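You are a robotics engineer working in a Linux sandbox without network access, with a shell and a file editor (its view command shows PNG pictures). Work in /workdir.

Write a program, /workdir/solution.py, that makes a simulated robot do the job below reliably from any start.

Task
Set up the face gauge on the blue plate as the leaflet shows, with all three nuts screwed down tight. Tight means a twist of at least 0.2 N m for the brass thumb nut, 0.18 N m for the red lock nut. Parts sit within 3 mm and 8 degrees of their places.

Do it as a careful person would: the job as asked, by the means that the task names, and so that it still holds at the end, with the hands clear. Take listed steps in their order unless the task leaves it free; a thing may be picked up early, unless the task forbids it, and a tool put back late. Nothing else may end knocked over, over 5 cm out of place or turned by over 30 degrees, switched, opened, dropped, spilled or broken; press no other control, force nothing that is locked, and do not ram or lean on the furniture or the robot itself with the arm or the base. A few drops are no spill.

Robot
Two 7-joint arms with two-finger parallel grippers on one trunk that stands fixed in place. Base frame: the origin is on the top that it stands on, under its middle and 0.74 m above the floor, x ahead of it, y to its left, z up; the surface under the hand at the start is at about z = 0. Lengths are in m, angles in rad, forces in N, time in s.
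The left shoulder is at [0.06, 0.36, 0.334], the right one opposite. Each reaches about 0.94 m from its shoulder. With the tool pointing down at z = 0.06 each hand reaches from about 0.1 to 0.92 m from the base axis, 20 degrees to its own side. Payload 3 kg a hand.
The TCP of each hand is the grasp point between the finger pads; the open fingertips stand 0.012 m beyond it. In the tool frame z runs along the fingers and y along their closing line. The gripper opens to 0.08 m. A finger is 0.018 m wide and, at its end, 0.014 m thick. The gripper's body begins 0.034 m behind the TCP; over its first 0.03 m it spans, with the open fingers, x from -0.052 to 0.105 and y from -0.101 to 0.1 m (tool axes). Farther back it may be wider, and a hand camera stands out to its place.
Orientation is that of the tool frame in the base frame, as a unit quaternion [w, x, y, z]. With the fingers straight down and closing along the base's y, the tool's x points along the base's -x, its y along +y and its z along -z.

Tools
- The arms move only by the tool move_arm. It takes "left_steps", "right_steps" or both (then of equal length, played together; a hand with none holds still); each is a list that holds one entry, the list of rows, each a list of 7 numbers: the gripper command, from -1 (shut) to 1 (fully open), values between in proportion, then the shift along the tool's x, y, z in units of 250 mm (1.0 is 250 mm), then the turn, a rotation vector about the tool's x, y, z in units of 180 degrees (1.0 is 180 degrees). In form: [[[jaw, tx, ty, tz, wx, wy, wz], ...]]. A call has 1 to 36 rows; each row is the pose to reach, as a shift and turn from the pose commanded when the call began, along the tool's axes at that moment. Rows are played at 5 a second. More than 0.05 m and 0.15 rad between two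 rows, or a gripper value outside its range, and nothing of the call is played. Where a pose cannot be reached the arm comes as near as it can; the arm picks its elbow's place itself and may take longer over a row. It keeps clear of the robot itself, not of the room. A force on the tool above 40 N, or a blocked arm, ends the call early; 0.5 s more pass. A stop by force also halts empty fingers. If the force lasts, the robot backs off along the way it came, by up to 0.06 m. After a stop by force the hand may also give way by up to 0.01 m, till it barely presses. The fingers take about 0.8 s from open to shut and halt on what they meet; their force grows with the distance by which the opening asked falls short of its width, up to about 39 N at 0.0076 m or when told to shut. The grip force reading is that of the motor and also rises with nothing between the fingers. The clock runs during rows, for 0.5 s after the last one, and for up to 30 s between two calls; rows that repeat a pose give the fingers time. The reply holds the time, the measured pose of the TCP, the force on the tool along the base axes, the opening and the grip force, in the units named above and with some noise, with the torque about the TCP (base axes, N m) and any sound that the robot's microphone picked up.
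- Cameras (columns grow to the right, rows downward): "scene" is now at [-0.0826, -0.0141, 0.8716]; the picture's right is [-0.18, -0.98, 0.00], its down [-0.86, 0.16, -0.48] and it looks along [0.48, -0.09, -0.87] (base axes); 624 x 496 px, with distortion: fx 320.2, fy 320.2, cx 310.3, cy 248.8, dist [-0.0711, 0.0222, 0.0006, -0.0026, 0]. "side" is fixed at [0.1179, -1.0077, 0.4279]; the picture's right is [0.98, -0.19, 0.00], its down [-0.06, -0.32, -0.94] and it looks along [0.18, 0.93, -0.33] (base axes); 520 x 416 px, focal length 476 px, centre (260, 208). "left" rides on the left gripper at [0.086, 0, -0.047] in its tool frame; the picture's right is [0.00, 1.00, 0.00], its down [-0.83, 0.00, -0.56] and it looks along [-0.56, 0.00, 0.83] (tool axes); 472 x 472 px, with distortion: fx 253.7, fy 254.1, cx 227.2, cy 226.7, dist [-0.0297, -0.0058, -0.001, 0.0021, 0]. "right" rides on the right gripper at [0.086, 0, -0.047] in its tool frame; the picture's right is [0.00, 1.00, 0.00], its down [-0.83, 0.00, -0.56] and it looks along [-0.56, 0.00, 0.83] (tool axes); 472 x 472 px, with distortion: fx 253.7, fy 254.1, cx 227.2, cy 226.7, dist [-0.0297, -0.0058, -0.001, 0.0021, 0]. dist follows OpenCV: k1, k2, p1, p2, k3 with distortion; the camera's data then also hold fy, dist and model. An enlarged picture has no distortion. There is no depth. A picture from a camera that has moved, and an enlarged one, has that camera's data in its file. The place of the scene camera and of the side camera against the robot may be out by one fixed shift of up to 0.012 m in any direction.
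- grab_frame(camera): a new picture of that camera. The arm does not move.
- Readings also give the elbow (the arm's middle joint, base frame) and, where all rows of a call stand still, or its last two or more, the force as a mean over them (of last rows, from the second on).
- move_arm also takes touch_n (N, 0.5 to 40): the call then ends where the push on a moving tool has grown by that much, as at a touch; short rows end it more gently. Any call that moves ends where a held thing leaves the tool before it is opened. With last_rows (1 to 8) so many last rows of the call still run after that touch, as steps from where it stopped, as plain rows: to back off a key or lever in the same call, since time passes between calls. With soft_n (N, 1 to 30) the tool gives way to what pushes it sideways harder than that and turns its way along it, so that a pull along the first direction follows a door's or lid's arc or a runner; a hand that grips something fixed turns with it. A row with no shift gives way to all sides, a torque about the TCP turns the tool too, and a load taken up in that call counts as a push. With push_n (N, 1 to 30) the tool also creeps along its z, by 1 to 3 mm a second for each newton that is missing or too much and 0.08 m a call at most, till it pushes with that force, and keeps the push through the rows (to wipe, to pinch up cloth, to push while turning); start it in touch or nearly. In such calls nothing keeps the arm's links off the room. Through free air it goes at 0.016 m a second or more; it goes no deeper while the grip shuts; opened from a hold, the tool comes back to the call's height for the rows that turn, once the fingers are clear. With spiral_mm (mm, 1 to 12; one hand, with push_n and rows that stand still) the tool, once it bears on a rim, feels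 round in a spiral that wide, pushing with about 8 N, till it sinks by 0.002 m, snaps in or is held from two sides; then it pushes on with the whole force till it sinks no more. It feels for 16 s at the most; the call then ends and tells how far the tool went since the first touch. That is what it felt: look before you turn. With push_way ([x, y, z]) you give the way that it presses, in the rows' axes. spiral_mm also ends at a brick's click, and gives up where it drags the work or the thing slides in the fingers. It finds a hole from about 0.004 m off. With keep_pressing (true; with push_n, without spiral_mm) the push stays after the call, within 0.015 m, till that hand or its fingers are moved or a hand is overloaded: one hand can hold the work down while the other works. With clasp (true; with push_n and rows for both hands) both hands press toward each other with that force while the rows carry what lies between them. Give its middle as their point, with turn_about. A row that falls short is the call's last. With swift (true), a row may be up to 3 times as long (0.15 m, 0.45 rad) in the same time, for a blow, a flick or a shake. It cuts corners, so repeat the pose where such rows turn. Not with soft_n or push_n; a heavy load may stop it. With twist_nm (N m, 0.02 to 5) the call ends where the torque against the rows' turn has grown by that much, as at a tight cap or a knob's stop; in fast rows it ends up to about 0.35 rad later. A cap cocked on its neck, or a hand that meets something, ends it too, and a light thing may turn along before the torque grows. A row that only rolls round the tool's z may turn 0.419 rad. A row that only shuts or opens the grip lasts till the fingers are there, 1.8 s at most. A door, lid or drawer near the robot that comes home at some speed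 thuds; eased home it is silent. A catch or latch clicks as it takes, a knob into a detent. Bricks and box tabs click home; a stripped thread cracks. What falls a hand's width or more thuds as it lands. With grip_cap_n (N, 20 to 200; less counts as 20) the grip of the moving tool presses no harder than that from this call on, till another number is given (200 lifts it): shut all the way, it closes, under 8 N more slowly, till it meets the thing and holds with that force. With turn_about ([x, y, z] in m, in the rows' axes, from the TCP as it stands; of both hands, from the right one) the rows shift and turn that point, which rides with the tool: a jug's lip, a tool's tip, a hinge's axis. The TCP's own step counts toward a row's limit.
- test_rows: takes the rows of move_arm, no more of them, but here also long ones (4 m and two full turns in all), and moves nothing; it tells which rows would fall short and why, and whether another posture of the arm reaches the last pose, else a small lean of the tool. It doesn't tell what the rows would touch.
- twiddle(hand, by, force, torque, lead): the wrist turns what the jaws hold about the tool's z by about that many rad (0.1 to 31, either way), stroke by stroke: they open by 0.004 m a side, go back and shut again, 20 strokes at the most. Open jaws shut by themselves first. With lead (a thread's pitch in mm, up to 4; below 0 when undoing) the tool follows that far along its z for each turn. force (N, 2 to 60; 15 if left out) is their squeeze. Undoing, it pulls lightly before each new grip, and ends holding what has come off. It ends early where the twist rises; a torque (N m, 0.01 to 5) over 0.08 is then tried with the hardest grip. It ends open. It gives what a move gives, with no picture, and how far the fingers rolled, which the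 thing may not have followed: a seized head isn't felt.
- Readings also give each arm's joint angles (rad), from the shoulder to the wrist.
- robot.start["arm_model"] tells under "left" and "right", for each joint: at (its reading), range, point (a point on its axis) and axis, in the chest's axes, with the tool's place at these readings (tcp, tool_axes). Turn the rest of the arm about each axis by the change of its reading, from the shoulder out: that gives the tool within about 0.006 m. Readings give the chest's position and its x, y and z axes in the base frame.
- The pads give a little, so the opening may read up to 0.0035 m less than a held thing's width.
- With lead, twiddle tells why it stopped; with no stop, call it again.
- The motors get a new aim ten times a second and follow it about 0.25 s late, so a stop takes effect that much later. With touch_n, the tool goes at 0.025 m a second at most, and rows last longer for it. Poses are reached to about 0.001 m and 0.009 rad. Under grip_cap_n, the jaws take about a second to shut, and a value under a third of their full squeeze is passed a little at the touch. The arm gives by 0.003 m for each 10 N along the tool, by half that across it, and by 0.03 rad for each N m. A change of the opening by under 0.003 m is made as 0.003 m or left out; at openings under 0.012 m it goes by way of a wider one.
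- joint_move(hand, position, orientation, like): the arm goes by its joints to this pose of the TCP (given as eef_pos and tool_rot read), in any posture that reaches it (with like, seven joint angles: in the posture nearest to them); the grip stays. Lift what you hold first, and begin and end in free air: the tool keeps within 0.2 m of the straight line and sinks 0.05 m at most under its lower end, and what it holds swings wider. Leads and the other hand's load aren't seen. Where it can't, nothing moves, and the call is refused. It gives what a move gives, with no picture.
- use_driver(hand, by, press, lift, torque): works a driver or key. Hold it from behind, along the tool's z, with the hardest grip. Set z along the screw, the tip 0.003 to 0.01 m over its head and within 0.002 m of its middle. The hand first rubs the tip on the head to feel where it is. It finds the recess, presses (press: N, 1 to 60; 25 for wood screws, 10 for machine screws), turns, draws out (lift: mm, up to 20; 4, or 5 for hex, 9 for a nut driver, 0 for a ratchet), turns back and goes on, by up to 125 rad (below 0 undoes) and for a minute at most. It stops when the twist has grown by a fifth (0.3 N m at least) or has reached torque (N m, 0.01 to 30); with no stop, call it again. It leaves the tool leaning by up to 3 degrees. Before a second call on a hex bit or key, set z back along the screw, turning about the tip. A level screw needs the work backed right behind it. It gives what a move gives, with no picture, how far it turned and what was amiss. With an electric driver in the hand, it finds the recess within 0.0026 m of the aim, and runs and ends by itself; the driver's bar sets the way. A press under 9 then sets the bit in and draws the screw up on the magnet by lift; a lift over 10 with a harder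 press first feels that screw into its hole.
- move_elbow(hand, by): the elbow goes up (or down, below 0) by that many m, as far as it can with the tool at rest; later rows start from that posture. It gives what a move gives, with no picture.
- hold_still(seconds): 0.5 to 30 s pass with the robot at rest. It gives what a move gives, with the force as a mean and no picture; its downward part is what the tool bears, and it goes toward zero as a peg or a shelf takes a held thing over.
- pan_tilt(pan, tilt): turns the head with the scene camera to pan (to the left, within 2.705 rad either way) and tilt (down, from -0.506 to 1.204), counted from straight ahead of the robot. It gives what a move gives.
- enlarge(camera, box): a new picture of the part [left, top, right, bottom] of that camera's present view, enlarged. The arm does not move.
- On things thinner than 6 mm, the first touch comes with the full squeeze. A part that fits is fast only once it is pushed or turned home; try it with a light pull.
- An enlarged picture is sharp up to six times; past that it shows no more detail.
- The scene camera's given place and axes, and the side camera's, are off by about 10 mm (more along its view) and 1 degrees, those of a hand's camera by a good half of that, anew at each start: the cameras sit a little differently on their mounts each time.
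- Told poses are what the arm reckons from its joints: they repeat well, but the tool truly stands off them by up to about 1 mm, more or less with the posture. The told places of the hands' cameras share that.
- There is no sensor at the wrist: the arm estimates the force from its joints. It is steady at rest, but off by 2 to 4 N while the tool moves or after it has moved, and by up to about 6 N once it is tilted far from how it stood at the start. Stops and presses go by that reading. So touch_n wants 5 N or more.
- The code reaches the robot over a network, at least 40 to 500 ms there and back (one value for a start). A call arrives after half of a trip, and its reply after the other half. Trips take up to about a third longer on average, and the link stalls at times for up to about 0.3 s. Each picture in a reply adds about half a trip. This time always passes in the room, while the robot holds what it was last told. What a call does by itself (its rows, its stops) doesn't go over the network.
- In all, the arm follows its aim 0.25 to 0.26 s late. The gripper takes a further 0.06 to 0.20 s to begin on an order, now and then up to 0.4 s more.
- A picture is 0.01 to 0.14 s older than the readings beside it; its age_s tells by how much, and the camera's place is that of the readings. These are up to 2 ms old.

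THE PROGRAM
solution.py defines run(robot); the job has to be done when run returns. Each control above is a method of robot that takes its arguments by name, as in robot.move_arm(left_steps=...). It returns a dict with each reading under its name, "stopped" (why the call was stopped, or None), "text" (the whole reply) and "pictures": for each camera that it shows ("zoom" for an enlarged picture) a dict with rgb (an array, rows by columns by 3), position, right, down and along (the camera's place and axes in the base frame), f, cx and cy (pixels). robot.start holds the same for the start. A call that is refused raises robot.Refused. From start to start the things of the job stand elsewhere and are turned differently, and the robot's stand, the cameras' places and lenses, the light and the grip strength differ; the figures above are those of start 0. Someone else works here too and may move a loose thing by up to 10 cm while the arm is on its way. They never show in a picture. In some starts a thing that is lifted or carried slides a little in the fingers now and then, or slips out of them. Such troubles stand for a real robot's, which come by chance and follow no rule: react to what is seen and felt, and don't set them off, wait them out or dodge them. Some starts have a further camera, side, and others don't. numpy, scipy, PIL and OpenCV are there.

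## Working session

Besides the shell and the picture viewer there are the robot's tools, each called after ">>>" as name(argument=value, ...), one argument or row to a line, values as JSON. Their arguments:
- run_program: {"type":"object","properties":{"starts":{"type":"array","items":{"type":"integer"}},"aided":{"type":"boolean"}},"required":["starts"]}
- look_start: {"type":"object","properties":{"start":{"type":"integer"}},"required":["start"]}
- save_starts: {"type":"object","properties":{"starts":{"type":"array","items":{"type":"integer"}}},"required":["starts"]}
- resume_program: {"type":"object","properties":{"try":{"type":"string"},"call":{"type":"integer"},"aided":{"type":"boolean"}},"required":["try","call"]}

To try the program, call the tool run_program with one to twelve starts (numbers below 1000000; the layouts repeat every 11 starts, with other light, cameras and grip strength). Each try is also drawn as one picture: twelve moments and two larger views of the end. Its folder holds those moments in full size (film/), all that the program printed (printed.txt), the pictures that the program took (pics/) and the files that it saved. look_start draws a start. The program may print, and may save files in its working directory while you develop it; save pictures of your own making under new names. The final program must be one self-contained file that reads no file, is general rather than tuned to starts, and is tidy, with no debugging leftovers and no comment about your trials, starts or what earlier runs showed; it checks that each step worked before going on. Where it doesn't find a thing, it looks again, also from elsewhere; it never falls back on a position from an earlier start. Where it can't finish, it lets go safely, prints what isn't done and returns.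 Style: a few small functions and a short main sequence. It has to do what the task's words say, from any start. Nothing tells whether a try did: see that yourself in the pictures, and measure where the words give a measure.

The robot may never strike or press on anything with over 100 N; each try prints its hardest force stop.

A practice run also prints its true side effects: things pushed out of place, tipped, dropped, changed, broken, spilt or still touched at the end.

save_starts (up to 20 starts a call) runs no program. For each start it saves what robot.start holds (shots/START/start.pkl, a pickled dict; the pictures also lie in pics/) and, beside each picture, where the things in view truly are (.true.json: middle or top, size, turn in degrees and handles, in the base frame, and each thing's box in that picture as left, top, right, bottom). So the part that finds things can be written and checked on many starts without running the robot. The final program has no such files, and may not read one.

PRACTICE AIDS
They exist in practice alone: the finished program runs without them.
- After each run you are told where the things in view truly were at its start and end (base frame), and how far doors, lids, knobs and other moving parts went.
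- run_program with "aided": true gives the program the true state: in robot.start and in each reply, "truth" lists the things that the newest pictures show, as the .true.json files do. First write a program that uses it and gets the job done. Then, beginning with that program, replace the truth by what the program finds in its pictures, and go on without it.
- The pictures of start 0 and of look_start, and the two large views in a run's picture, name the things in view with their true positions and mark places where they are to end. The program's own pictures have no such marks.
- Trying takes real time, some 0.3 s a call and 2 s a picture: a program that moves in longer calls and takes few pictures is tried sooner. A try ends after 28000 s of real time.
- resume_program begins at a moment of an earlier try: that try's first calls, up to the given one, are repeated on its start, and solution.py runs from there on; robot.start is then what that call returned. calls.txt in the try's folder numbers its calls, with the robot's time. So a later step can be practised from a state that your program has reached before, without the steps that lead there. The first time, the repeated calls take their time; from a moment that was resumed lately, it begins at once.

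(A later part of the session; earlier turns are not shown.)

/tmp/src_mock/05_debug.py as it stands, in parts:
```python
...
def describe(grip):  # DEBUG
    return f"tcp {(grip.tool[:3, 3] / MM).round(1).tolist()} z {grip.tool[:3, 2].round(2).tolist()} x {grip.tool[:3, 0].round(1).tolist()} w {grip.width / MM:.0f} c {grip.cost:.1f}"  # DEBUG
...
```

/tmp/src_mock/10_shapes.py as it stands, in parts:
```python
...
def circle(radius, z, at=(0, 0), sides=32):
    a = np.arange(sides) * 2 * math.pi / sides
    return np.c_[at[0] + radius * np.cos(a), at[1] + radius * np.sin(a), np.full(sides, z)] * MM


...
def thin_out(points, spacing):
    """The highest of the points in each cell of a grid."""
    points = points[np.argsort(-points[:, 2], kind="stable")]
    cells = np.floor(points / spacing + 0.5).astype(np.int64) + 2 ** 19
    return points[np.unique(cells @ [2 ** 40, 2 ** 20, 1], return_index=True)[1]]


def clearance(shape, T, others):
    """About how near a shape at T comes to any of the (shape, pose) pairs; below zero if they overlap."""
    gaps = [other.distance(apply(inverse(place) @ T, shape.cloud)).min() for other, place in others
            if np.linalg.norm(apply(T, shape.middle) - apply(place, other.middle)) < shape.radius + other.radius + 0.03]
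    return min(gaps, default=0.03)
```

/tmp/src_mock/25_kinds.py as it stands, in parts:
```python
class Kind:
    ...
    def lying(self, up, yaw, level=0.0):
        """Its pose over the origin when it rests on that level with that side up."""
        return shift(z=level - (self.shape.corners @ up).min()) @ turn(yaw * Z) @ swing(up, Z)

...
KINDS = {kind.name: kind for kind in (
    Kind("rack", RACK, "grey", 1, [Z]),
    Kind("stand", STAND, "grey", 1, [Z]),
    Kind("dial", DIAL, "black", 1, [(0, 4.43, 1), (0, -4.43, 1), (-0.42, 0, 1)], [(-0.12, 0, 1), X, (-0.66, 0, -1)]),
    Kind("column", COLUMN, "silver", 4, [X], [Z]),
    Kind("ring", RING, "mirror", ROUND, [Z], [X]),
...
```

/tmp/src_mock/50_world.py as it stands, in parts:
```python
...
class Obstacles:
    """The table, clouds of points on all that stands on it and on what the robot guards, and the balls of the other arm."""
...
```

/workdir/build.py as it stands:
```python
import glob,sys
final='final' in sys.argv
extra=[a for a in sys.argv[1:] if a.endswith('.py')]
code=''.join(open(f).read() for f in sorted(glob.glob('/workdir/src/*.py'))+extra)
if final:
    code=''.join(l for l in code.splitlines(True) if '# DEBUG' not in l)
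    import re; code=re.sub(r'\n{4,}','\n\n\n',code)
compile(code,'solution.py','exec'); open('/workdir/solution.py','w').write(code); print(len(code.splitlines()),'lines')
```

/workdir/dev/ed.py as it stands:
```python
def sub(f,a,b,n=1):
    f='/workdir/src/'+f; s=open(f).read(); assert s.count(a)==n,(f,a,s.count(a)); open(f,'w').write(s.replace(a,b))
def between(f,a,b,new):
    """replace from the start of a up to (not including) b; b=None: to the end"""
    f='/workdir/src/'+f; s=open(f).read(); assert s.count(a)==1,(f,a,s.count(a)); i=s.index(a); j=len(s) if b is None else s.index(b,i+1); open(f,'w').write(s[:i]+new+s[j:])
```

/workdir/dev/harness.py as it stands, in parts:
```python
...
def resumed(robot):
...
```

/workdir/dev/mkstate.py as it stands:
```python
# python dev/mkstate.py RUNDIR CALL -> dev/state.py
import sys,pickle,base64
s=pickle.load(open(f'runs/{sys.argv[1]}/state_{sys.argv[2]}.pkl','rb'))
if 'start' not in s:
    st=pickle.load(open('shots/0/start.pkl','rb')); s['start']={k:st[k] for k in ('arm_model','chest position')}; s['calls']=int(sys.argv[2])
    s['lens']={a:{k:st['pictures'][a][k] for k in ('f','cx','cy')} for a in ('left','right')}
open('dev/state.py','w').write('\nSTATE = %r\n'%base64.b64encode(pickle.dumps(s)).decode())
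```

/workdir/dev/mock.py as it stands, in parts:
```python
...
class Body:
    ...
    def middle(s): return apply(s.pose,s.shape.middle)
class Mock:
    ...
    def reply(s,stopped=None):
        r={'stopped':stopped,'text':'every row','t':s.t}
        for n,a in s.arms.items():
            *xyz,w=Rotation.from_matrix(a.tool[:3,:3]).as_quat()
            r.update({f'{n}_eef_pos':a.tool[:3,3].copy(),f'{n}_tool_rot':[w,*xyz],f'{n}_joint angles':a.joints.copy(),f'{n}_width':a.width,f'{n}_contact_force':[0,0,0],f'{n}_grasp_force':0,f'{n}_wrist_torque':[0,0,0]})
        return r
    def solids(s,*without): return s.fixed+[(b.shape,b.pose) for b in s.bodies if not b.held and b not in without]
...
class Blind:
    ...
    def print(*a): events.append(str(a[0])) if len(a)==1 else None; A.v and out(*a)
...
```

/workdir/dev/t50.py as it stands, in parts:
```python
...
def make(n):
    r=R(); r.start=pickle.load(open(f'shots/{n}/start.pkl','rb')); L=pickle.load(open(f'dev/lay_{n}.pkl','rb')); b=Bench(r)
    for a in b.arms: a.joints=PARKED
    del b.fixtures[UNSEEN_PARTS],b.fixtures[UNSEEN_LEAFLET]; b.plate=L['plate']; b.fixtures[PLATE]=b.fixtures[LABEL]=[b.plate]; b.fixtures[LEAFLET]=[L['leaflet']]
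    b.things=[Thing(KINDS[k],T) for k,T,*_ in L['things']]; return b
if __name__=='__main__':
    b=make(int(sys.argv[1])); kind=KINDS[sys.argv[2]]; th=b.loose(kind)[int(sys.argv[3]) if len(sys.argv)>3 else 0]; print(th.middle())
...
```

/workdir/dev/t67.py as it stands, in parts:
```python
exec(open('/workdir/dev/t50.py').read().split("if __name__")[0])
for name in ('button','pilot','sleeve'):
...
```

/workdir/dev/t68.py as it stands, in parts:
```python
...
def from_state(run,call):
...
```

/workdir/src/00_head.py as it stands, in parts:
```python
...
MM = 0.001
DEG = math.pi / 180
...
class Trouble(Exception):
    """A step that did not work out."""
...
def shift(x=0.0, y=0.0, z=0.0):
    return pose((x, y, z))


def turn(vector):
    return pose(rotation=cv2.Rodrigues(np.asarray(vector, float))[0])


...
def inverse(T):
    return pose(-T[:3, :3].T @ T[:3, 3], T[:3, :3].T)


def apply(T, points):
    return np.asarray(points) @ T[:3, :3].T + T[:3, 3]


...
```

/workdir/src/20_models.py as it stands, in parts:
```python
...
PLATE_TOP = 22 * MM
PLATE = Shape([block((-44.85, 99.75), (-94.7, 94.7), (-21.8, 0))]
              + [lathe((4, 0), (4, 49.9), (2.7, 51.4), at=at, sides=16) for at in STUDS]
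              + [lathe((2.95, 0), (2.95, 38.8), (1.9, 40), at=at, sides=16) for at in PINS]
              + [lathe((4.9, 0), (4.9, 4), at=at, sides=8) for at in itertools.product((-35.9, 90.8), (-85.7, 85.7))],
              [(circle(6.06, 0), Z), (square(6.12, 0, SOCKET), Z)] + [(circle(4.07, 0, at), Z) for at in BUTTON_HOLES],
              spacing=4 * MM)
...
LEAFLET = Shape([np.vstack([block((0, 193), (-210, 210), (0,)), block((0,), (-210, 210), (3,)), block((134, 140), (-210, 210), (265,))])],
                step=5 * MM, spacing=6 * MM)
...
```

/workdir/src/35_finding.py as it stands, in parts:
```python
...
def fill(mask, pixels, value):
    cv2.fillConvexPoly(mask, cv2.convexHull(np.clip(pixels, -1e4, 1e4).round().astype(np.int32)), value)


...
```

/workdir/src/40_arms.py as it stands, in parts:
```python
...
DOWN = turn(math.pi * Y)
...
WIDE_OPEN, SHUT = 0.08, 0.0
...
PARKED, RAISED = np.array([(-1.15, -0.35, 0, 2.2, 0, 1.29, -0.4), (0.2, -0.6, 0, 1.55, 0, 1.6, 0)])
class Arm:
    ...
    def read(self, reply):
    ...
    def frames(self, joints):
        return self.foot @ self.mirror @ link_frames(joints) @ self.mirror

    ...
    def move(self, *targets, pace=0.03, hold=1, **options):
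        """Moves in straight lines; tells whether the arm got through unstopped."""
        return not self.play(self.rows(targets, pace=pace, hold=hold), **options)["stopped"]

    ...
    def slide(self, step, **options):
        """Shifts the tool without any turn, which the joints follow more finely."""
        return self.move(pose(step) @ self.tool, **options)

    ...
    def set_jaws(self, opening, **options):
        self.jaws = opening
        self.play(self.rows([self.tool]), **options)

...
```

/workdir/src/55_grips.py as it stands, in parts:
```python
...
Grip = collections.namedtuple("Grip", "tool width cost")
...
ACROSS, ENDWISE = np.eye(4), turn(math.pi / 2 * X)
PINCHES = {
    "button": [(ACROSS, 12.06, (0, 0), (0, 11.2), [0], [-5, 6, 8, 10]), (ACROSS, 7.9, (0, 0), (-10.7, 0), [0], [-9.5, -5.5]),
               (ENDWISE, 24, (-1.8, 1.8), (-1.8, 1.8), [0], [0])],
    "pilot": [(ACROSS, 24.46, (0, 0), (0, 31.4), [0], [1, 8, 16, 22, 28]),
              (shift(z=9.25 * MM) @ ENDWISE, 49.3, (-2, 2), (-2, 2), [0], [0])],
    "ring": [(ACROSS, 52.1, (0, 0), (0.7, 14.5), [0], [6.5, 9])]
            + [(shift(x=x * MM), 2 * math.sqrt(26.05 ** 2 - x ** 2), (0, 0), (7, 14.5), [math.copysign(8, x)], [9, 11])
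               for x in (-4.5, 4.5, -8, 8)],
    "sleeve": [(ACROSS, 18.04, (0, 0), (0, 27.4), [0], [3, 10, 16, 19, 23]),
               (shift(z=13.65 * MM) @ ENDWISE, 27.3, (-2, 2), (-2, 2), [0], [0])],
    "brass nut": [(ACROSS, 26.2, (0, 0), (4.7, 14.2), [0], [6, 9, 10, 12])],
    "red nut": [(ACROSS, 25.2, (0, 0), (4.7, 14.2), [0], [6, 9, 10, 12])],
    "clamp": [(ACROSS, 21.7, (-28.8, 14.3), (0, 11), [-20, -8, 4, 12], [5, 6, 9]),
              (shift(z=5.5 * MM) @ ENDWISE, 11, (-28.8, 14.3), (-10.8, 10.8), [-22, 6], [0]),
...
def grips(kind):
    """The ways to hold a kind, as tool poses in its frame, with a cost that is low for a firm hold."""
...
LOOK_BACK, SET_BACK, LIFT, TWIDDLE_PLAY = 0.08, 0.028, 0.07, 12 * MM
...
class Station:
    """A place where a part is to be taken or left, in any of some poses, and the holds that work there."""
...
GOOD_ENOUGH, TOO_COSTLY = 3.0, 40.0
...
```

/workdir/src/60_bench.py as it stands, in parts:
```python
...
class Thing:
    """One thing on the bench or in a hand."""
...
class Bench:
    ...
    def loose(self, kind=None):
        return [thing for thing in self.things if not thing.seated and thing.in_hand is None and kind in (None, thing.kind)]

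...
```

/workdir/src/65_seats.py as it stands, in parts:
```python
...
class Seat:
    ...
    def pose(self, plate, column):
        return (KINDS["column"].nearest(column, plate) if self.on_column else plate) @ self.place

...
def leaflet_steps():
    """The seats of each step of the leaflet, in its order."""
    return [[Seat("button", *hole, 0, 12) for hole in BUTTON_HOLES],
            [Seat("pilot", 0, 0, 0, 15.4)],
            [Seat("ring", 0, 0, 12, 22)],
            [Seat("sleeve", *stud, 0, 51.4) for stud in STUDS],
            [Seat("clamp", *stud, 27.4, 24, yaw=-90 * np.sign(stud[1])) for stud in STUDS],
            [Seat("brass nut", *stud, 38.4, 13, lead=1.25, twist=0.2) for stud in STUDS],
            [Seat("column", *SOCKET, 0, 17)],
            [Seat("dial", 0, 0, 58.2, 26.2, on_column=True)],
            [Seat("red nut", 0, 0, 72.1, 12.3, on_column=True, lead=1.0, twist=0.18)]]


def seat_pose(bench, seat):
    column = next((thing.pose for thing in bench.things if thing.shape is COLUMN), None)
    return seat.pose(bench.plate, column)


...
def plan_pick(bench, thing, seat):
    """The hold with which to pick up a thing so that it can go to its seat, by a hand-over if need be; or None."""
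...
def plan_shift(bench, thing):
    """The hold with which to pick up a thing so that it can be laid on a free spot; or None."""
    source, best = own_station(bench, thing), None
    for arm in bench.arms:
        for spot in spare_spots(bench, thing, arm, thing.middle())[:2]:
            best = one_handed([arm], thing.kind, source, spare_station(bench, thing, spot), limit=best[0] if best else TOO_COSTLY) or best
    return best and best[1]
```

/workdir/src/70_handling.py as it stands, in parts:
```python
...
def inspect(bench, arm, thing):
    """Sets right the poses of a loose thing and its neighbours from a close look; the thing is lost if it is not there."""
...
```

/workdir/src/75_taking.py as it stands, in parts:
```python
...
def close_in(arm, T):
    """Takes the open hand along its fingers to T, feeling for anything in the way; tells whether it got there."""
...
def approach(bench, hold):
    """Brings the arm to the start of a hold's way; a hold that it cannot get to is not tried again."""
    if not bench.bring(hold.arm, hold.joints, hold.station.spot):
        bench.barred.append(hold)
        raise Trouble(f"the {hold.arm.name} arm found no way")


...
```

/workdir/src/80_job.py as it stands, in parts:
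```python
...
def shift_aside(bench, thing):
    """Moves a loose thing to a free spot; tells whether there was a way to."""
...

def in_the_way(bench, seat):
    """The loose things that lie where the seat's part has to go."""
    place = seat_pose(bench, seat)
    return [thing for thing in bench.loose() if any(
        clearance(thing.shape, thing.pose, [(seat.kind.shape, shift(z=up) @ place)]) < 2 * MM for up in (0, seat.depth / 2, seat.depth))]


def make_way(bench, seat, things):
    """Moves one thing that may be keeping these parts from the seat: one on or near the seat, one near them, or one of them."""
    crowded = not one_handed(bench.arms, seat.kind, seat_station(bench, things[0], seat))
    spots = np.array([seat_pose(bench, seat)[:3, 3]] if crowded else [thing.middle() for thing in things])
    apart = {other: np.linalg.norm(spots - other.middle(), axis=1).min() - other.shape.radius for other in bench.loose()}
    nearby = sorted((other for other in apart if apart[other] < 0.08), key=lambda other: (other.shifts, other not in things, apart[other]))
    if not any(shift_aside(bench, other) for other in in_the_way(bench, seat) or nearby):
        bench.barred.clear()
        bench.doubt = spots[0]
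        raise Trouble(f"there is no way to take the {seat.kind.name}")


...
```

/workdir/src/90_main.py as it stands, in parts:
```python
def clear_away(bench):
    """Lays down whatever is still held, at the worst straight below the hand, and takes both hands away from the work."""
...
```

```bash
cd /workdir && export OMP_NUM_THREADS=1 && grep -h "] hold " runs/02[368]_*/log.txt | sed -E 's/.*hold ([a-z ]+) \[.* w ([0-9]+) c ([0-9.]+) .*/\1 w\2 \3/' | sort | uniq -c | awk '{printf "%s; ", $0}' | tr -s ' '; echo; cat > dev/t70.py <<'EOF'
# python dev/t70.py SEED COUNT [where,...] [kind,...]: can a dropped part be taken from where it comes to rest?
exec(open('/workdir/dev/t50.py').read().split("if __name__")[0])
def scene(case,wheres=None,names=None):
    rng=np.random.default_rng(case); b=make(int(rng.integers(11)))
    for a in b.arms: a.joints=PARKED.copy(); a.tool=a.frames(a.joints)[0,-1]
    seats=[s for st in leaflet_steps() for s in st]; i=int(rng.integers(len(seats)))
    where=['mast','foot','plate','top','rack','leaflet'][int(rng.choice(6,p=[.25,.1,.25,.3,.05,.05]))]
    if wheres and where not in wheres or names and seats[i].kind.name not in names: return
    b.things=[t for t in b.things if t.kind.name in('rack','stand')]
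    for s in seats[:i]:
        t=Thing(s.kind,seat_pose(b,s)); b.things.append(t); s.fill(t,t.pose)
    seat=seats[i]; kind=seat.kind
    ups=kind.ups if kind.name in('ring','red nut','brass nut') else kind.rests[1:] if kind.name in('button','pilot') else kind.rests
    k=int(rng.integers(len(ups))); up=ups[k]; solids=b.solids()
    for _ in range(500):
        T=kind.lying(up,rng.uniform(0,6.3),PLATE_TOP*(where=='top')); T=shift(*-apply(T,kind.shape.middle)[:2])@T
        if where=='top':
            T=shift(*apply(b.plate,[rng.uniform(-.04,.09),rng.uniform(-.09,.09),0])[:2])@T
            if clearance(kind.shape,shift(z=0.001)@T,solids)>0.0005: break
            continue
        c={'mast':0*Z,'foot':b.arms[int(rng.integers(2))].foot[:3,3],'plate':apply(b.plate,PLATE.middle),'rack':b.things[int(rng.integers(2))].middle(),'leaflet':apply(b.fixtures[LEAFLET][0],[0.02,rng.uniform(-.2,.2),0])}[where]*[1,1,0]
        a=rng.uniform(-1.7,1.7) if where=='mast' else rng.uniform(-1.3,1.3)-0.7*np.sign(c[1]) if where=='foot' else math.pi if where=='leaflet' else rng.uniform(0,6.3)
        d=np.array([math.cos(a),math.sin(a),0]); want=rng.choice([0.0005,0.0005,0.01,0.025])+0.03*(where=='foot')
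        r=next((r for r in np.arange(0,0.2,0.001) if clearance(kind.shape,pose(c+r*d)@T,solids)>min(want,0.029)),None)
        if r is not None: T=pose(c+(r+max(0,want-0.029))*d)@T; break
    else: return
    th=Thing(kind,T); b.things.append(th); return b,th,seat,f'{case} {where} {kind.name.replace(" ","_")} up{np.round(up,1).tolist()}'.replace(', ',',')+f' at {th.middle().round(3)} gap {clearance(kind.shape,T,solids)*1000:.0f}'
if __name__=='__main__':
    opt=[a.replace('_',' ').split(',') if a!='-' else None for a in sys.argv[3:]]
    for case in range(int(sys.argv[1]),int(sys.argv[1])+int(sys.argv[2])):
        s=scene(case,*opt)
        if not s: continue
        b,th,seat,text=s; t0=time.process_time(); h=plan_shift(b,th)
        print(text,'->',f'ok grip {h.grip.cost:.1f} w {h.grip.width*1000:.0f} hold {h.cost:.1f}' if h else 'NONE',f'{time.process_time()-t0:.0f}s',flush=True)
EOF
(timeout 570 python -u dev/t70.py 0 400 > /tmp/mc_a.txt 2>&1 &); timeout 570 python -u dev/t70.py 1000 400 > /tmp/mc_b.txt 2>&1; cat /tmp/mc_a.txt /tmp/mc_b.txt | awk '{n[$2]++; if ($0~/NONE/) f[$2]++} END{for(k in n) print k, f[k]+0, "/", n[k]}'; grep -h NONE /tmp/mc_a.txt /tmp/mc_b.txt | sort -k2,3 | cut -c1-120
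```

```text
 25 brass nut w26 1.5; 2 brass nut w26 2.5; 2 button w12 1.3; 35 button w12 1.6; 5 button w12 1.9; 3 button w12 2.5; 2 button w12 2.6; 1 button w12 3.0; 1 button w12 6.6; 15 button w8 2.3; 24 clamp w22 0.7; 3 clamp w22 0.8; 1 clamp w22 0.9; 1 clamp w22 1.1; 1 clamp w22 2.4; 2 clamp w60 1.1; 1 clamp w60 1.9; 3 column w20 0.7; 1 column w20 0.8; 19 column w20 1.0; 1 dial w16 2.1; 3 dial w16 2.2; 3 dial w16 2.3; 1 dial w16 2.4; 1 dial w16 2.5; 4 dial w16 2.6; 1 dial w23 0.9; 2 pilot w24 0.8; 4 pilot w24 1.1; 9 pilot w24 1.2; 1 pilot w24 1.4; 2 pilot w24 2.2; 2 red nut w25 1.4; 14 red nut w25 1.5; 1 ring w50 7.4; 12 ring w52 1.1; 5 ring w52 1.4; 1 ring w52 2.1; 2 sleeve w18 0.7; 24 sleeve w18 0.8; 5 sleeve w18 0.9; 1 sleeve w18 1.1; 1 sleeve w18 1.9; 
plate 22 / 73
foot 7 / 21
leaflet 0 / 10
mast 39 / 60
top 9 / 67
rack 4 / 14
27 foot brass_nut up[1.0,0.0,0.0] at [-0.01   0.196  0.013] gap 53 -> NONE 0s
1003 foot button up[1.0,0.0,0.0] at [0.122 0.233 0.006] gap 54 -> NONE 2s
1020 foot clamp up[-0.0,-0.0,-1.0] at [0.151 0.279 0.006] gap 31 -> NONE 1s
1134 foot clamp up[0.0,0.0,1.0] at [0.017 0.19  0.006] gap 55 -> NONE 2s
1045 foot column up[1.0,0.0,0.0] at [0.115 0.256 0.01 ] gap 30 -> NONE 2s
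1037 foot ring up[1.0,0.0,0.0] at [ 0.032 -0.193  0.026] gap 40 -> NONE 0s
1123 foot sleeve up[1.0,0.0,0.0] at [0.126 0.258 0.009] gap 31 -> NONE 2s
1048 mast brass_nut up[1.0,0.0,0.0] at [-0.003 -0.069  0.013] gap 11 -> NONE 0s
1051 mast brass_nut up[0.0,0.0,1.0] at [0.069 0.023 0.008] gap 10 -> NONE 14s
1062 mast brass_nut up[-0.0,-0.0,-1.0] at [-0.009  0.088  0.008] gap 25 -> NONE 4s
1090 mast brass_nut up[0.0,0.0,1.0] at [0.054 0.035 0.008] gap 1 -> NONE 16s
1094 mast brass_nut up[-0.0,-0.0,-1.0] at [0.035 0.054 0.008] gap 1 -> NONE 4s
56 mast brass_nut up[1.0,0.0,0.0] at [0.068 0.026 0.013] gap 10 -> NONE 0s
80 mast brass_nut up[1.0,0.0,0.0] at [0.062 0.031 0.013] gap 11 -> NONE 0s
1004 mast button up[1.0,0.0,0.0] at [ 0.021 -0.069  0.006] gap 11 -> NONE 1s
1043 mast button up[1.0,0.0,0.0] at [ 0.049 -0.039  0.006] gap 1 -> NONE 1s
1058 mast button up[1.0,0.0,0.0] at [ 0.055 -0.031  0.006] gap 1 -> NONE 1s
1100 mast button up[1.0,0.0,0.0] at [ 0.048 -0.041  0.006] gap 1 -> NONE 1s
1104 mast button up[-0.0,-0.0,-1.0] at [ 0.013 -0.055  0.012] gap 1 -> NONE 12s
1132 mast button up[-0.0,-0.0,-1.0] at [0.045 0.034 0.012] gap 1 -> NONE 12s
25 mast button up[1.0,0.0,0.0] at [-0.006  0.063  0.006] gap 1 -> NONE 1s
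3 mast button up[1.0,0.0,0.0] at [ 0.062 -0.004  0.006] gap 1 -> NONE 2s
1001 mast clamp up[0.0,1.0,0.0] at [0.052 0.025 0.011] gap 1 -> NONE 1s
1102 mast clamp up[-0.0,-0.0,-1.0] at [0.06  0.017 0.006] gap 1 -> NONE 1s
86 mast clamp up[0.0,0.0,1.0] at [0.001 0.078 0.006] gap 1 -> NONE 2s
92 mast clamp up[-0.0,-0.0,-1.0] at [-0.001 -0.082  0.006] gap 1 -> NONE 1s
1013 mast column up[1.0,0.0,0.0] at [ 0.042 -0.051  0.01 ] gap 1 -> NONE 2s
1055 mast column up[1.0,0.0,0.0] at [ 0.089 -0.043  0.01 ] gap 26 -> NONE 1s
72 mast column up[1.0,0.0,0.0] at [ 0.056 -0.042  0.01 ] gap 1 -> NONE 1s
1032 mast dial up[0.0,1.0,0.2] at [-0.001 -0.103  0.015] gap 10 -> NONE 6s
1078 mast dial up[0.0,-1.0,0.2] at [ 0.081 -0.017  0.015] gap 1 -> NONE 6s
10 mast red_nut up[1.0,0.0,0.0] at [0.056 0.042 0.013] gap 10 -> NONE 0s
1034 mast red_nut up[1.0,0.0,0.0] at [ 0.015 -0.09   0.013] gap 26 -> NONE 0s
1060 mast red_nut up[1.0,0.0,0.0] at [ 0.049 -0.035  0.013] gap 1 -> NONE 0s
1065 mast red_nut up[1.0,0.0,0.0] at [ 0.063 -0.012  0.013] gap 1 -> NONE 0s
1113 mast red_nut up[0.0,0.0,1.0] at [0.044 0.046 0.008] gap 1 -> NONE 14s
1125 mast red_nut up[-0.0,-0.0,-1.0] at [ 0.038 -0.05   0.008] gap 1 -> NONE 4s
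1136 mast red_nut up[1.0,0.0,0.0] at [ 0.039 -0.051  0.013] gap 1 -> NONE 0s
103 mast ring up[1.0,0.0,0.0] at [ 0.069 -0.06   0.026] gap 26 -> NONE 0s
60 mast ring up[1.0,0.0,0.0] at [-0.002  0.109  0.026] gap 25 -> NONE 0s
1021 mast sleeve up[1.0,0.0,0.0] at [0.05  0.041 0.009] gap 1 -> NONE 2s
1076 mast sleeve up[1.0,0.0,0.0] at [ 0.071 -0.028  0.009] gap 10 -> NONE 2s
1087 mast sleeve up[1.0,0.0,0.0] at [ 0.073 -0.021  0.009] gap 10 -> NONE 2s
1109 mast sleeve up[1.0,0.0,0.0] at [0.025 0.062 0.009] gap 1 -> NONE 2s
22 mast sleeve up[1.0,0.0,0.0] at [0.024 0.061 0.009] gap 1 -> NONE 2s
81 mast sleeve up[1.0,0.0,0.0] at [ 0.066 -0.008  0.009] gap 1 -> NONE 2s
107 plate brass_nut up[1.0,0.0,0.0] at [0.236 0.04  0.013] gap 1 -> NONE 0s
1093 plate brass_nut up[1.0,0.0,0.0] at [0.186 0.047 0.013] gap 1 -> NONE 0s
57 plate brass_nut up[1.0,0.0,0.0] at [ 0.235 -0.069  0.013] gap 1 -> NONE 0s
29 plate button up[1.0,0.0,0.0] at [0.242 0.053 0.006] gap 1 -> NONE 2s
32 plate button up[1.0,0.0,0.0] at [0.364 0.022 0.006] gap 11 -> NONE 2s
36 plate button up[1.0,0.0,0.0] at [ 0.226 -0.033  0.006] gap 11 -> NONE 2s
1018 plate clamp up[-0.0,-1.0,-0.0] at [ 0.316 -0.078  0.011] gap 1 -> NONE 2s
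1061 plate clamp up[-0.0,-0.0,-1.0] at [0.239 0.046 0.006] gap 1 -> NONE 1s
69 plate clamp up[-0.0,-1.0,-0.0] at [ 0.241 -0.134  0.011] gap 1 -> NONE 3s
99 plate clamp up[0.0,0.0,1.0] at [0.294 0.108 0.006] gap 10 -> NONE 4s
100 plate column up[1.0,0.0,0.0] at [ 0.233 -0.123  0.01 ] gap 1 -> NONE 3s
14 plate column up[1.0,0.0,0.0] at [ 0.232 -0.039  0.01 ] gap 1 -> NONE 3s
77 plate column up[1.0,0.0,0.0] at [ 0.239 -0.042  0.01 ] gap 1 -> NONE 3s
1041 plate dial up[0.0,1.0,0.2] at [ 0.383 -0.08   0.015] gap 11 -> NONE 5s
1128 plate dial up[0.0,-1.0,0.2] at [ 0.263 -0.022  0.015] gap 11 -> NONE 9s
1130 plate pilot up[1.0,0.0,0.0] at [0.41  0.049 0.012] gap 1 -> NONE 4s
1074 plate red_nut up[1.0,0.0,0.0] at [0.292 0.056 0.013] gap 10 -> NONE 0s
1122 plate red_nut up[1.0,0.0,0.0] at [ 0.229 -0.116  0.013] gap 10 -> NONE 0s
4 plate red_nut up[1.0,0.0,0.0] at [ 0.314 -0.078  0.013] gap 11 -> NONE 1s
24 plate ring up[1.0,0.0,0.0] at [ 0.414 -0.1    0.026] gap 10 -> NONE 0s
35 plate ring up[1.0,0.0,0.0] at [0.234 0.016 0.026] gap 1 -> NONE 1s
1002 plate sleeve up[1.0,0.0,0.0] at [0.368 0.201 0.009] gap 1 -> NONE 4s
1106 rack brass_nut up[1.0,0.0,0.0] at [0.252 0.184 0.013] gap 10 -> NONE 0s
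95 rack clamp up[-0.0,-0.0,-1.0] at [0.364 0.313 0.006] gap 1 -> NONE 1s
1069 rack red_nut up[1.0,0.0,0.0] at [0.43  0.072 0.013] gap 26 -> NONE 0s
1079 rack red_nut up[1.0,0.0,0.0] at [0.35  0.208 0.013] gap 11 -> NONE 0s
34 top button up[1.0,0.0,0.0] at [ 0.318 -0.058  0.028] gap 0 -> NONE 7s
104 top column up[1.0,0.0,0.0] at [0.301 0.024 0.032] gap 0 -> NONE 3s
1068 top column up[1.0,0.0,0.0] at [ 0.322 -0.155  0.032] gap 0 -> NONE 3s
1063 top red_nut up[1.0,0.0,0.0] at [0.265 0.053 0.035] gap 0 -> NONE 1s
1096 top red_nut up[0.0,0.0,1.0] at [0.336 0.056 0.03 ] gap 0 -> NONE 51s
41 top red_nut up[1.0,0.0,0.0] at [0.315 0.013 0.035] gap 0 -> NONE 2s
82 top red_nut up[1.0,0.0,0.0] at [0.258 0.119 0.035] gap 0 -> NONE 2s
98 top red_nut up[-0.0,-0.0,-1.0] at [0.216 0.013 0.03 ] gap -0 -> NONE 17s
1083 top sleeve up[1.0,0.0,0.0] at [ 0.332 -0.084  0.031] gap 0 -> NONE 15s
```

```bash
cd /workdir && export OMP_NUM_THREADS=1 && python - <<'EOF'
exec(open('/workdir/dev/ed.py').read())
sub('55_grips.py','''    "ring": [(ACROSS, 52.1, (0, 0), (0.7, 14.5), [0], [6.5, 9])]
            + [(shift(x=x * MM), 2 * math.sqrt(26.05 ** 2 - x ** 2), (0, 0), (7, 14.5), [math.copysign(8, x)], [9, 11])
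               for x in (-4.5, 4.5, -8, 8)],
''','''    "ring": [(ACROSS, 52.1, (0, 0), (0.7, 14.5), [0], [6.5, 9]),
             (shift(z=7.6 * MM) @ ENDWISE, 15.25, (-8, 8), (14.5, 24), [0], [19])],
''',1)
sub('55_grips.py','''    "brass nut": [(ACROSS, 26.2, (0, 0), (4.7, 14.2), [0], [6, 9, 10, 12])],
    "red nut": [(ACROSS, 25.2, (0, 0), (4.7, 14.2), [0], [6, 9, 10, 12])],
''','''    "brass nut": [(ACROSS, 26.2, (0, 0), (4.7, 14.2), [0], [6, 9, 10, 12]),
                  (shift(z=7.5 * MM) @ ENDWISE, 15, (-6, 6), (-6, 6), [0], [0, 4])],
    "red nut": [(ACROSS, 25.2, (0, 0), (4.7, 14.2), [0], [6, 9, 10, 12]),
                (shift(z=7.5 * MM) @ ENDWISE, 15, (-6, 6), (-6, 6), [0], [0, 4])],
''',1)
s=open('/workdir/src/65_seats.py').read()
s+='''

def ways_out(bench, thing):
    """The level shifts that take a thing out into the open without touching anything, the best first."""
    cloud, room = apply(thing.pose, thing.shape.cloud), Obstacles(bench.solids(thing))
    points = room.points[room.points[:, 2] > cloud[:, 2].min() + 2 * MM]
    solid, flat, guard = cKDTree(points), cKDTree(points[:, :2]), room.clouds[1][0]
    least = min(solid.query(cloud)[0].min(), 4 * MM) - MM
    ways = [np.outer(np.linspace(0, 1, 6), end) for length in (45, 25) for end in circle(length, 0, sides=16)]
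    ways = [way for way in ways if solid.query(cloud + way[:, None])[0].min() > least]
    return sorted(ways, key=lambda way: -min(flat.query((cloud + way[-1])[:, :2])[0].min(), 0.05) - min(guard.query(cloud + way[-1])[0].min(), 0.1))


def presses(thing):
    """The ways to set the shut fingertips on top of a thing, as grips of no width, the most upright first."""
    cloud = apply(thing.pose, thing.shape.cloud)
    top = cloud[cloud[:, 2] > cloud[:, 2].max() - 1.5 * MM]
    middle, found = top.mean(0), []
    points = thin_out(np.vstack([middle, middle + 0.7 * (top[(top @ circle(1, 0, sides=8).T).argmax(0)] - middle)]), 6 * MM)
    for point, yaw, pitch, ahead, aside in itertools.product(points, range(0, 360, 15), (0, 15, -15, 30, -30, -45, -60), (-1, 0, 1), (0, -1, 1)):
        if pitch == 0 or ahead == -np.sign(pitch):
            R = turn(yaw * DEG * Z) @ DOWN @ turn(pitch * DEG * Y)
            T = pose(point - apply(R, np.array([ahead * (9 if pitch else 6), aside * 10, 12]) * MM)) @ R
            found.append(Grip(inverse(thing.pose) @ T, 0.0, (pitch / 30) ** 2 + abs(aside) + abs(ahead) + np.linalg.norm(point - middle) / 0.02))
    return sorted(found, key=lambda grip: grip.cost)


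def plan_draw(bench, thing):
    """The hold with which the fingertips can drag a thing out into the open; or None."""
    options = presses(thing)
    for way in ways_out(bench, thing)[:6:2]:
        station, best = Station(bench, thing, [thing.pose], taking=True), None
        station.rise = way
        for grip, arm in itertools.product(options, bench.arms):
            limit = (best.cost + best.grip.cost if best else TOO_COSTLY) - grip.cost
            if limit < GOOD_ENOUGH:
                break
            best = station.hold(arm, grip, limit) or best
        if best:
            return best
    return None
'''
open('/workdir/src/65_seats.py','w').write(s)
sub('80_job.py','''def in_the_way(''','''def draw_out(bench, thing):
    """Drags a loose thing out into the open with the fingertips on top of it; tells whether there was a way to."""
    hold = thing.kind.name in PINCHES and plan_draw(bench, thing)
    if not hold:
        return False
    arm, step = hold.arm, hold.station.rise[-1]
    log("draw out", thing.kind.name, thing.middle(), step, arm.name, hold.tool[:3, 2].round(2), hold.tool[:3, 0].round(2), hold.cost, hold.grip.cost)  # DEBUG
    approach(bench, hold)
    bench.barred.append(hold)
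    arm.set_jaws(SHUT)
    if not close_in(arm, shift(z=3 * MM) @ hold.tool):
        raise Trouble(f"the fingertips did not get to the {thing.kind.name}")
    arm.slide(-8 * MM * Z, pace=0.002, touch_n=5)
    log("pressed", arm.reply["stopped"], (arm.tool[:3, 3] - hold.tool[:3, 3]) / MM, arm.force)  # DEBUG
    arm.slide(step, pace=0.004, push_n=6, push_way=(-arm.tool[2, :3]).tolist())
    log("drawn", arm.reply["stopped"], (arm.tool[:3, 3] - hold.tool[:3, 3]) / MM, arm.force)  # DEBUG
    lifted = pose(step + 5 * MM * Z) @ hold.tool
    arm.move(lifted, lifted @ shift(z=-LOOK_BACK), pace=0.012)
    thing.pose, thing.examined, thing.shifts = pose(step) @ thing.pose, False, thing.shifts + 1
    return True


def in_the_way(''',1)
sub('80_job.py','''    if not any(shift_aside(bench, other) for other in in_the_way(bench, seat) or nearby):
''','''    if not any(move(bench, other) for move in (shift_aside, draw_out) for other in in_the_way(bench, seat) or nearby):
''',1)
EOF
cat > dev/t71.py <<'EOF'
exec(open('/workdir/dev/t68.py').read().split("if __name__")[0])
print(apply(DOWN@turn(0.5*Y),[[9,0,12],[-9,0,12]]))
b,seats=from_state('runs/028_start223',215)
for name in ('ring','red nut','brass nut'): print(name,len(grips(KINDS[name])),[describe(g) for g in grips(KINDS[name]) if g.width<0.02])
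th=b.loose(KINDS['ring'])[0]
t=time.time(); print(plan_pick(b,th,seats[4]),time.time()-t); print(plan_shift(b,th),time.time()-t)
for th in b.loose():
  if th.kind.name in PINCHES:
    t=time.time(); h=plan_draw(b,th); print(th.kind.name,th.middle().round(3),len(presses(th)),h and (h.arm.name,h.station.rise[-1].round(3),h.tool[:3,2].round(2),(h.tool[:3,3]-th.middle()).round(3),round(h.cost,1),round(h.grip.cost,1)),round(time.time()-t,1))
EOF
python dev/t71.py
```

```text
[[-13.65134952   0.          -6.2161609 ]
 [  2.14513659   0.         -14.84582059]]
ring 159 ['tcp [-0.0, -26.5, 7.6] z [0.0, 1.0, -0.0] x [-1.0, 0.0, -0.0] w 15 c 1.2', 'tcp [-4.0, -26.5, 7.6] z [0.0, 1.0, -0.0] x [-1.0, 0.0, -0.0] w 15 c 1.6', 'tcp [4.0, -26.5, 7.6] z [0.0, 1.0, -0.0] x [-1.0, 0.0, -0.0] w 15 c 1.6']
red nut 318 ['tcp [-0.0, -7.5, 7.5] z [0.0, 1.0, -0.0] x [-1.0, 0.0, -0.0] w 15 c 0.9', 'tcp [-0.0, -11.5, 7.5] z [0.0, 1.0, -0.0] x [-1.0, 0.0, -0.0] w 15 c 1.0', 'tcp [4.0, -7.5, 7.5] z [0.0, 1.0, -0.0] x [-1.0, 0.0, -0.0] w 15 c 1.5', 'tcp [-4.0, -7.5, 7.5] z [0.0, 1.0, -0.0] x [-1.0, 0.0, -0.0] w 15 c 1.5', 'tcp [-4.0, -11.5, 7.5] z [0.0, 1.0, -0.0] x [-1.0, 0.0, -0.0] w 15 c 1.7', 'tcp [4.0, -11.5, 7.5] z [0.0, 1.0, -0.0] x [-1.0, 0.0, -0.0] w 15 c 1.7']
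brass nut 318 ['tcp [-0.0, -7.5, 7.5] z [0.0, 1.0, -0.0] x [-1.0, 0.0, -0.0] w 15 c 0.9', 'tcp [-0.0, -11.5, 7.5] z [0.0, 1.0, -0.0] x [-1.0, 0.0, -0.0] w 15 c 1.0', 'tcp [4.0, -7.5, 7.5] z [0.0, 1.0, -0.0] x [-1.0, 0.0, -0.0] w 15 c 1.5', 'tcp [-4.0, -7.5, 7.5] z [0.0, 1.0, -0.0] x [-1.0, 0.0, -0.0] w 15 c 1.5', 'tcp [-4.0, -11.5, 7.5] z [0.0, 1.0, -0.0] x [-1.0, 0.0, -0.0] w 15 c 1.7', 'tcp [4.0, -11.5, 7.5] z [0.0, 1.0, -0.0] x [-1.0, 0.0, -0.0] w 15 c 1.7']
None 4.912076234817505
None 9.362722635269165
dial [0.343 0.018 0.042] 2592 ('left', array([0.045, 0.   , 0.   ]), array([ 0.,  0., -1.]), array([0.022, 0.019, 0.061]), np.float64(0.3), np.float64(0.0)) 2.1
column [0.259 0.278 0.056] 1944 ('right', array([0.045, 0.   , 0.   ]), array([ 0.,  0., -1.]), array([-0.   , -0.   ,  0.062]), np.float64(1.4), np.float64(0.0)) 1.1
ring [ 0.18  -0.347  0.008] 5832 ('left', array([0.045, 0.   , 0.   ]), array([-0.5 ,  0.  , -0.87]), array([ 0.016, -0.   ,  0.022]), np.float64(2.2), np.float64(2.9)) 14.8
clamp [ 0.23  -0.137  0.005] 3240 ('left', array([ 0.032, -0.032,  0.   ]), array([ 0.,  0., -1.]), array([-0.003,  0.007,  0.017]), np.float64(0.5), np.float64(0.0)) 1.0
clamp [0.105 0.021 0.005] 3240 ('left', array([0.032, 0.032, 0.   ]), array([-0.48,  0.13, -0.87]), array([-0.005,  0.014,  0.02 ]), np.float64(1.9), np.float64(3.0)) 24.2
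red nut [ 0.067 -0.185  0.007] 5832 ('left', array([0.042, 0.017, 0.   ]), array([-0., -0., -1.]), array([-0.   , -0.   ,  0.019]), np.float64(1.0), np.float64(0.0)) 1.0
brass nut [ 0.193 -0.22   0.007] 5832 ('left', array([-0.032,  0.032,  0.   ]), array([ 0.,  0., -1.]), array([ 0.   , -0.   ,  0.019]), np.float64(1.3), np.float64(0.0)) 0.9
brass nut [ 0.342 -0.113  0.008] 5832 ('left', array([0.045, 0.   , 0.   ]), array([ 0., -0., -1.]), array([ 0.   , -0.   ,  0.019]), np.float64(0.3), np.float64(0.0)) 0.9
sleeve [ 0.14  -0.06   0.014] 5184 ('left', array([-0.032, -0.032,  0.   ]), array([ 0., -0., -1.]), array([-0.   , -0.   ,  0.026]), np.float64(2.4), np.float64(0.0)) 0.8
sleeve [0.118 0.121 0.014] 5184 ('right', array([0.017, 0.042, 0.   ]), array([ 0.,  0., -1.]), array([-0.   , -0.   ,  0.026]), np.float64(1.4), np.float64(0.0)) 1.0
```

```bash
cd /workdir && export OMP_NUM_THREADS=1 && python - <<'EOF'
exec(open('/workdir/dev/ed.py').read())
sub('65_seats.py','(0, 15, -15, 30, -30, -45, -60)','(0, 15, -15, 30, -30, 45, 60)',1)
EOF
cat > dev/exp7.py <<'EOF'

def truths(bench, near):
    t = bench.robot.grab_frame(camera="scene").get("truth", []) + bench.robot.grab_frame(camera="left").get("truth", []) + bench.robot.grab_frame(camera="right").get("truth", [])
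    return {(x["name"], tuple(x["middle"]), x["yaw"]) for x in t if "middle" in x and np.linalg.norm(np.array(x["middle"]) - near) < 0.06}

def run(robot):
    import traceback
    bench, steps = resumed(robot); LAST['bench'] = bench
    for name, i in (("ring", 0), ("clamp", 0), ("brass nut", 1), ("clamp", 1), ("sleeve", 0)):
        try:
            thing = bench.loose(KINDS[name])[i]; was = thing.middle()
            draw_out(bench, thing)
            log("RESULT", name, was, "expected", thing.middle(), truths(bench, was))
            inspect(bench, min(bench.arms, key=lambda a: np.linalg.norm(a.tool[:3, 3] - was)), thing)
        except Exception:
            log("FAILED", traceback.format_exc()[-300:])
    clear_away(bench)
EOF
python dev/mkstate.py runs/028_start223 215; python build.py dev/harness.py dev/state.py dev/exp7.py; python -c "
import json,glob; print(open(glob.glob('/workdir/shots/3/pics/*scene*.true.json')[0]).read()[:400])"
```

```text
2334 lines
{"time_s": 0.0, "things": [{"name": "rest button", "centre": [0.128, 0.251, 0.012], "size": [0.012, 0.012, 0.024], "yaw": -125.0, "tilt": 0, "foot_top_z": [0.0, 0.024]}, {"name": "rest button", "centre": [0.175, 0.032, 0.006], "size": [0.012, 0.012, 0.024], "yaw": 90.0, "tilt": 90, "foot_top_z": [-0.001, 0.013], "box": [281, 297, 284, 305]}, {"name": "rest button", "centre": [0.398, -0.041, 0.012]Traceback (most recent call last):
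  File "/workdir/dev/mkstate.py", line 3, in <module>
    s=pickle.load(open(f'runs/{sys.argv[1]}/state_{sys.argv[2]}.pkl','rb'))
                  ~~~~^^^^^^^^^^^^^^^^^^^^^^^^^^^^^^^^^^^^^^^^^^^^^^^^^^^^
FileNotFoundError: [Errno 2] No such file or directory: 'runs/runs/028_start223/state_215.pkl'
```

```bash
cd /workdir && sed -i 's/x\["middle"\]/x["centre"]/g; s/"middle" in x/"centre" in x/' dev/exp7.py && python dev/mkstate.py 028_start223 215 && python build.py dev/harness.py dev/state.py dev/exp7.py
```

```text
2334 lines
```

>>> resume_program(
  try="028_start223",
  call=215,
  aided=true,
)

```text
start 223: the program ran to its end; ended at 654 s after 89 calls; force stops 2, the hardest at 40 N; side effects: none; picture: runs/030_start223/film.png
truly, at the start (base frame, m): rest button middle [0.128, 0.251, 0.012], turned -125.0 degrees; rest button middle [0.175, 0.032, 0.006], turned 90.0 degrees; rest button middle [0.398, -0.041, 0.012], turned -115.0 degrees; centring pilot middle [0.147, 0.086, 0.012], turned 90.0 degrees; green-banded ring middle [0.181, -0.348, 0.008], turned -165.0 degrees; riser sleeve middle [0.118, 0.119, 0.014], turned 168.0 degrees; strap clamp middle [0.231, -0.138, 0.006], turned 116.0 degrees; riser sleeve middle [0.14, -0.061, 0.014], turned 137.0 degrees; strap clamp middle [0.106, 0.021, 0.006], turned 146.0 degrees; square column middle [0.259, 0.277, 0.056], turned -84.0 degrees; dial gauge middle [0.344, 0.018, 0.042], turned 131.0 degrees; brass thumb nut middle [0.343, -0.113, 0.008], turned -173.0 degrees; brass thumb nut middle [0.194, -0.221, 0.008], turned 96.0 degrees; red lock nut middle [0.068, -0.187, 0.008], turned -3.0 degrees; leaflet middle [0.556, -0.109, 0.133], turned -97.0 degrees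; dial stand middle [0.375, 0.24, 0.025], turned -90.0 degrees
truly, at the end (base frame, m): rest button middle [0.235, 0.057, 0.022], turned 123.0 degrees; rest button middle [0.235, 0.023, 0.022], turned 135.0 degrees; rest button middle [0.265, 0.04, 0.022], turned -144.0 degrees; centring pilot middle [0.245, 0.04, 0.032], turned -141.0 degrees; green-banded ring middle [0.196, -0.349, 0.008], turned -166.0 degrees; riser sleeve middle [0.118, 0.119, 0.014], turned 168.0 degrees; strap clamp middle [0.235, -0.142, 0.006], turned 116.0 degrees; riser sleeve middle [0.048, -0.097, 0.014], turned 134.0 degrees; strap clamp middle [0.135, 0.05, 0.006], turned 144.0 degrees; square column middle [0.259, 0.277, 0.056], turned -84.0 degrees; dial gauge middle [0.344, 0.018, 0.042], turned 131.0 degrees; brass thumb nut middle [0.346, -0.114, 0.008], turned -173.0 degrees; brass thumb nut middle [0.194, -0.221, 0.008], turned 96.0 degrees; red lock nut middle [0.068, -0.187, 0.008], turned -3.0 degrees
```

```bash
cd /workdir && cut -c1-330 runs/030_start223/log.txt | sed 's/np.float64//g'
```

```text
[ 661| 16] draw out ring [0.1798, -0.3472, 0.0076] [0.045, 0.0, 0.0] left [-0.5, 0.0, -0.87] [0.87, -0.0, -0.5] 2.0314 2.9066
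[ 702| 16] in None [0.55, -0.54, 0.72, -0.0, 0.02, 0.0]
[ 704| 16] pressed stopped in row 4 (left hand): the force on the tool changed by as much as was asked; the commanded pose now lies on the row's line, as far along as the tool got [0.9472, 0.0634, 1.3226] [3.6, -0.9, 1.9]
[ 710| 16] drawn None [45.8472, -0.4366, -12.6774] [1.4, -2.0, -0.6]
[ 722| 16] RESULT ring [0.1798, -0.3472, 0.0076] expected [0.2248, -0.3472, 0.0076] {('green-banded ring', (0.196, -0.349, 0.008), -166.0)}
[ 726| 17] inspect 1 ring [0.19, 0.73, 0.73] [-30.0, -1.6, 0.0] [-0.0, -0.0, 1.0]
[ 726| 17] draw out clamp [0.2304, -0.1373, 0.0055] [0.0318, -0.0318, 0.0] left [0.0, 0.0, -1.0] [-0.97, -0.26, -0.0] 0.6721 0.0
[ 748| 18] in None [0.11, 0.19, 0.3, 0.07, 0.36, -0.07]
[ 750| 18] pressed stopped in row 3 (left hand): the force on the tool changed by as much as was asked; the commanded pose now lies on the row's line, as far along as the tool got [0.3082, 0.0921, 0.9045] [0.6, -0.9, 0.9]
[ 752| 18] drawn stopped in row 3 (left hand): the force on the tool passed its limit at 40 N (the readings are from after the stop); the commanded pose is now the measured one [4.6082, -5.4079, 1.0045] [0.6, -1.6, 0.9]
[ 761| 18] RESULT clamp [0.2304, -0.1373, 0.0055] expected [0.2622, -0.1691, 0.0055] {('strap clamp', (0.235, -0.142, 0.006), 116.0)}
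[ 765| 19] inspect 2 clamp [0.02, 0.79, 0.61, 0.48, 0.22, 0.23, 0.78] [-27.2, 27.5, 0.0] [0.0, 0.0, 1.0]
[ 766| 19] draw out brass nut [0.3421, -0.1131, 0.0075] [0.045, 0.0, 0.0] left [0.0, -0.0, -1.0] [-1.0, -0.0, -0.0] 0.0627 0.0
[ 783| 19] in None [-0.06, -0.68, 0.15, 0.11, -0.34, 0.23]
[ 785| 19] pressed stopped in row 4 (left hand): the force on the tool changed by as much as was asked; the commanded pose now lies on the row's line, as far along as the tool got [0.338, -0.7819, 1.149] [1.4, -0.8, 0.5]
[ 786| 19] drawn stopped in row 3 (left hand): the force on the tool passed its limit at 40 N (the readings are from after the stop); the commanded pose is now the measured one [3.638, -1.2819, 0.949] [2.0, -1.2, -0.7]
[ 793| 19] RESULT brass nut [0.3421, -0.1131, 0.0075] expected [0.3871, -0.1131, 0.0075] {('brass thumb nut', (0.346, -0.114, 0.008), -173.0)}
[ 796| 20] inspect 3 brass nut [-0.09, 0.15, 0.17, 0.12, 0.17] [-30.2, -0.9, 5.6] [1.0, 0.0, -0.0]
[ 796| 20] FAILED  - was)), thing)
    ~~~~~~~^^^^^^^^^^^^^^^^^^^^^^^^^^^^^^^^^^^^^^^^^^^^^^^^^^^^^^^^^^^^^^^^^^^^^^^^^^^^^^^^^^
  File "solution.py", line 1777, in inspect
    raise Lost(thing, thing.middle(), f"the {thing.kind.name} is not where it was seen")
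<run_path>.Lost: the brass nut is not where it was seen

[ 821| 45] draw out clamp [0.1049, 0.0214, 0.0055] [0.0318, 0.0318, 0.0] left [-0.48, 0.13, -0.87] [-0.84, 0.22, 0.5] 1.7506 3.0
[ 858| 45] in None [-0.13, -0.14, -0.19, 0.14, -0.21, 0.08]
[ 860| 45] pressed stopped in row 4 (left hand): the force on the tool changed by as much as was asked; the commanded pose now lies on the row's line, as far along as the tool got [0.1683, -0.0356, 0.6125] [1.8, -0.5, 1.2]
[ 865| 45] drawn None [31.8683, 31.1644, 0.5125] [-1.8, -4.3, 8.5]
[ 873| 45] RESULT clamp [0.1049, 0.0214, 0.0055] expected [0.1367, 0.0532, 0.0055] {('strap clamp', (0.135, 0.05, 0.006), 144.0)}
[ 877| 46] inspect 4 clamp [0.86, 0.86, 0.78, 0.78, 0.22, 0.28, 0.85] [-1.8, -2.1, 0.0] [0.0, -0.0, 1.0]
[ 877| 47] draw out sleeve [0.1401, -0.06, 0.0136] [-0.0318, -0.0318, 0.0] left [0.0, -0.0, -1.0] [-1.0, 0.0, -0.0] 2.1053 0.0
[ 898| 47] in None [-0.49, -0.4, 0.65, 0.11, -0.11, 0.0]
[ 900| 47] pressed None [-0.4858, -0.2976, -4.7541] [0.8, -0.8, 1.9]
[ 904| 47] drawn None [-32.0858, -32.6976, -22.3541] [1.5, -0.9, -1.0]
[ 912| 47] RESULT sleeve [0.1401, -0.06, 0.0136] expected [0.1083, -0.0918, 0.0136] set()
[ 915| 47] inspect 5 sleeve [-0.09, -0.09] [4.5, -1.2, -0.0] [0.0, 0.0, 1.0]
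[ 915| 47] FAILED  3] - was)), thing)
    ~~~~~~~^^^^^^^^^^^^^^^^^^^^^^^^^^^^^^^^^^^^^^^^^^^^^^^^^^^^^^^^^^^^^^^^^^^^^^^^^^^^^^^^^^
  File "solution.py", line 1777, in inspect
    raise Lost(thing, thing.middle(), f"the {thing.kind.name} is not where it was seen")
<run_path>.Lost: the sleeve is not where it was seen
```

```bash
cd /workdir && export OMP_NUM_THREADS=1 && python - <<'EOF'
exec(open('/workdir/dev/ed.py').read())
sub('80_job.py','''    arm.slide(step, pace=0.004, push_n=6, push_way=(-arm.tool[2, :3]).tolist())
''','''    arm.slide(-2 * MM * Z, pace=0.001)
    log("preload", arm.reply["stopped"], (arm.tool[:3, 3] - hold.tool[:3, 3]) / MM, arm.force)  # DEBUG
    arm.slide(step, pace=0.003)
''',1)
EOF
python build.py dev/harness.py dev/state.py dev/exp7.py
```

```text
2336 lines
```

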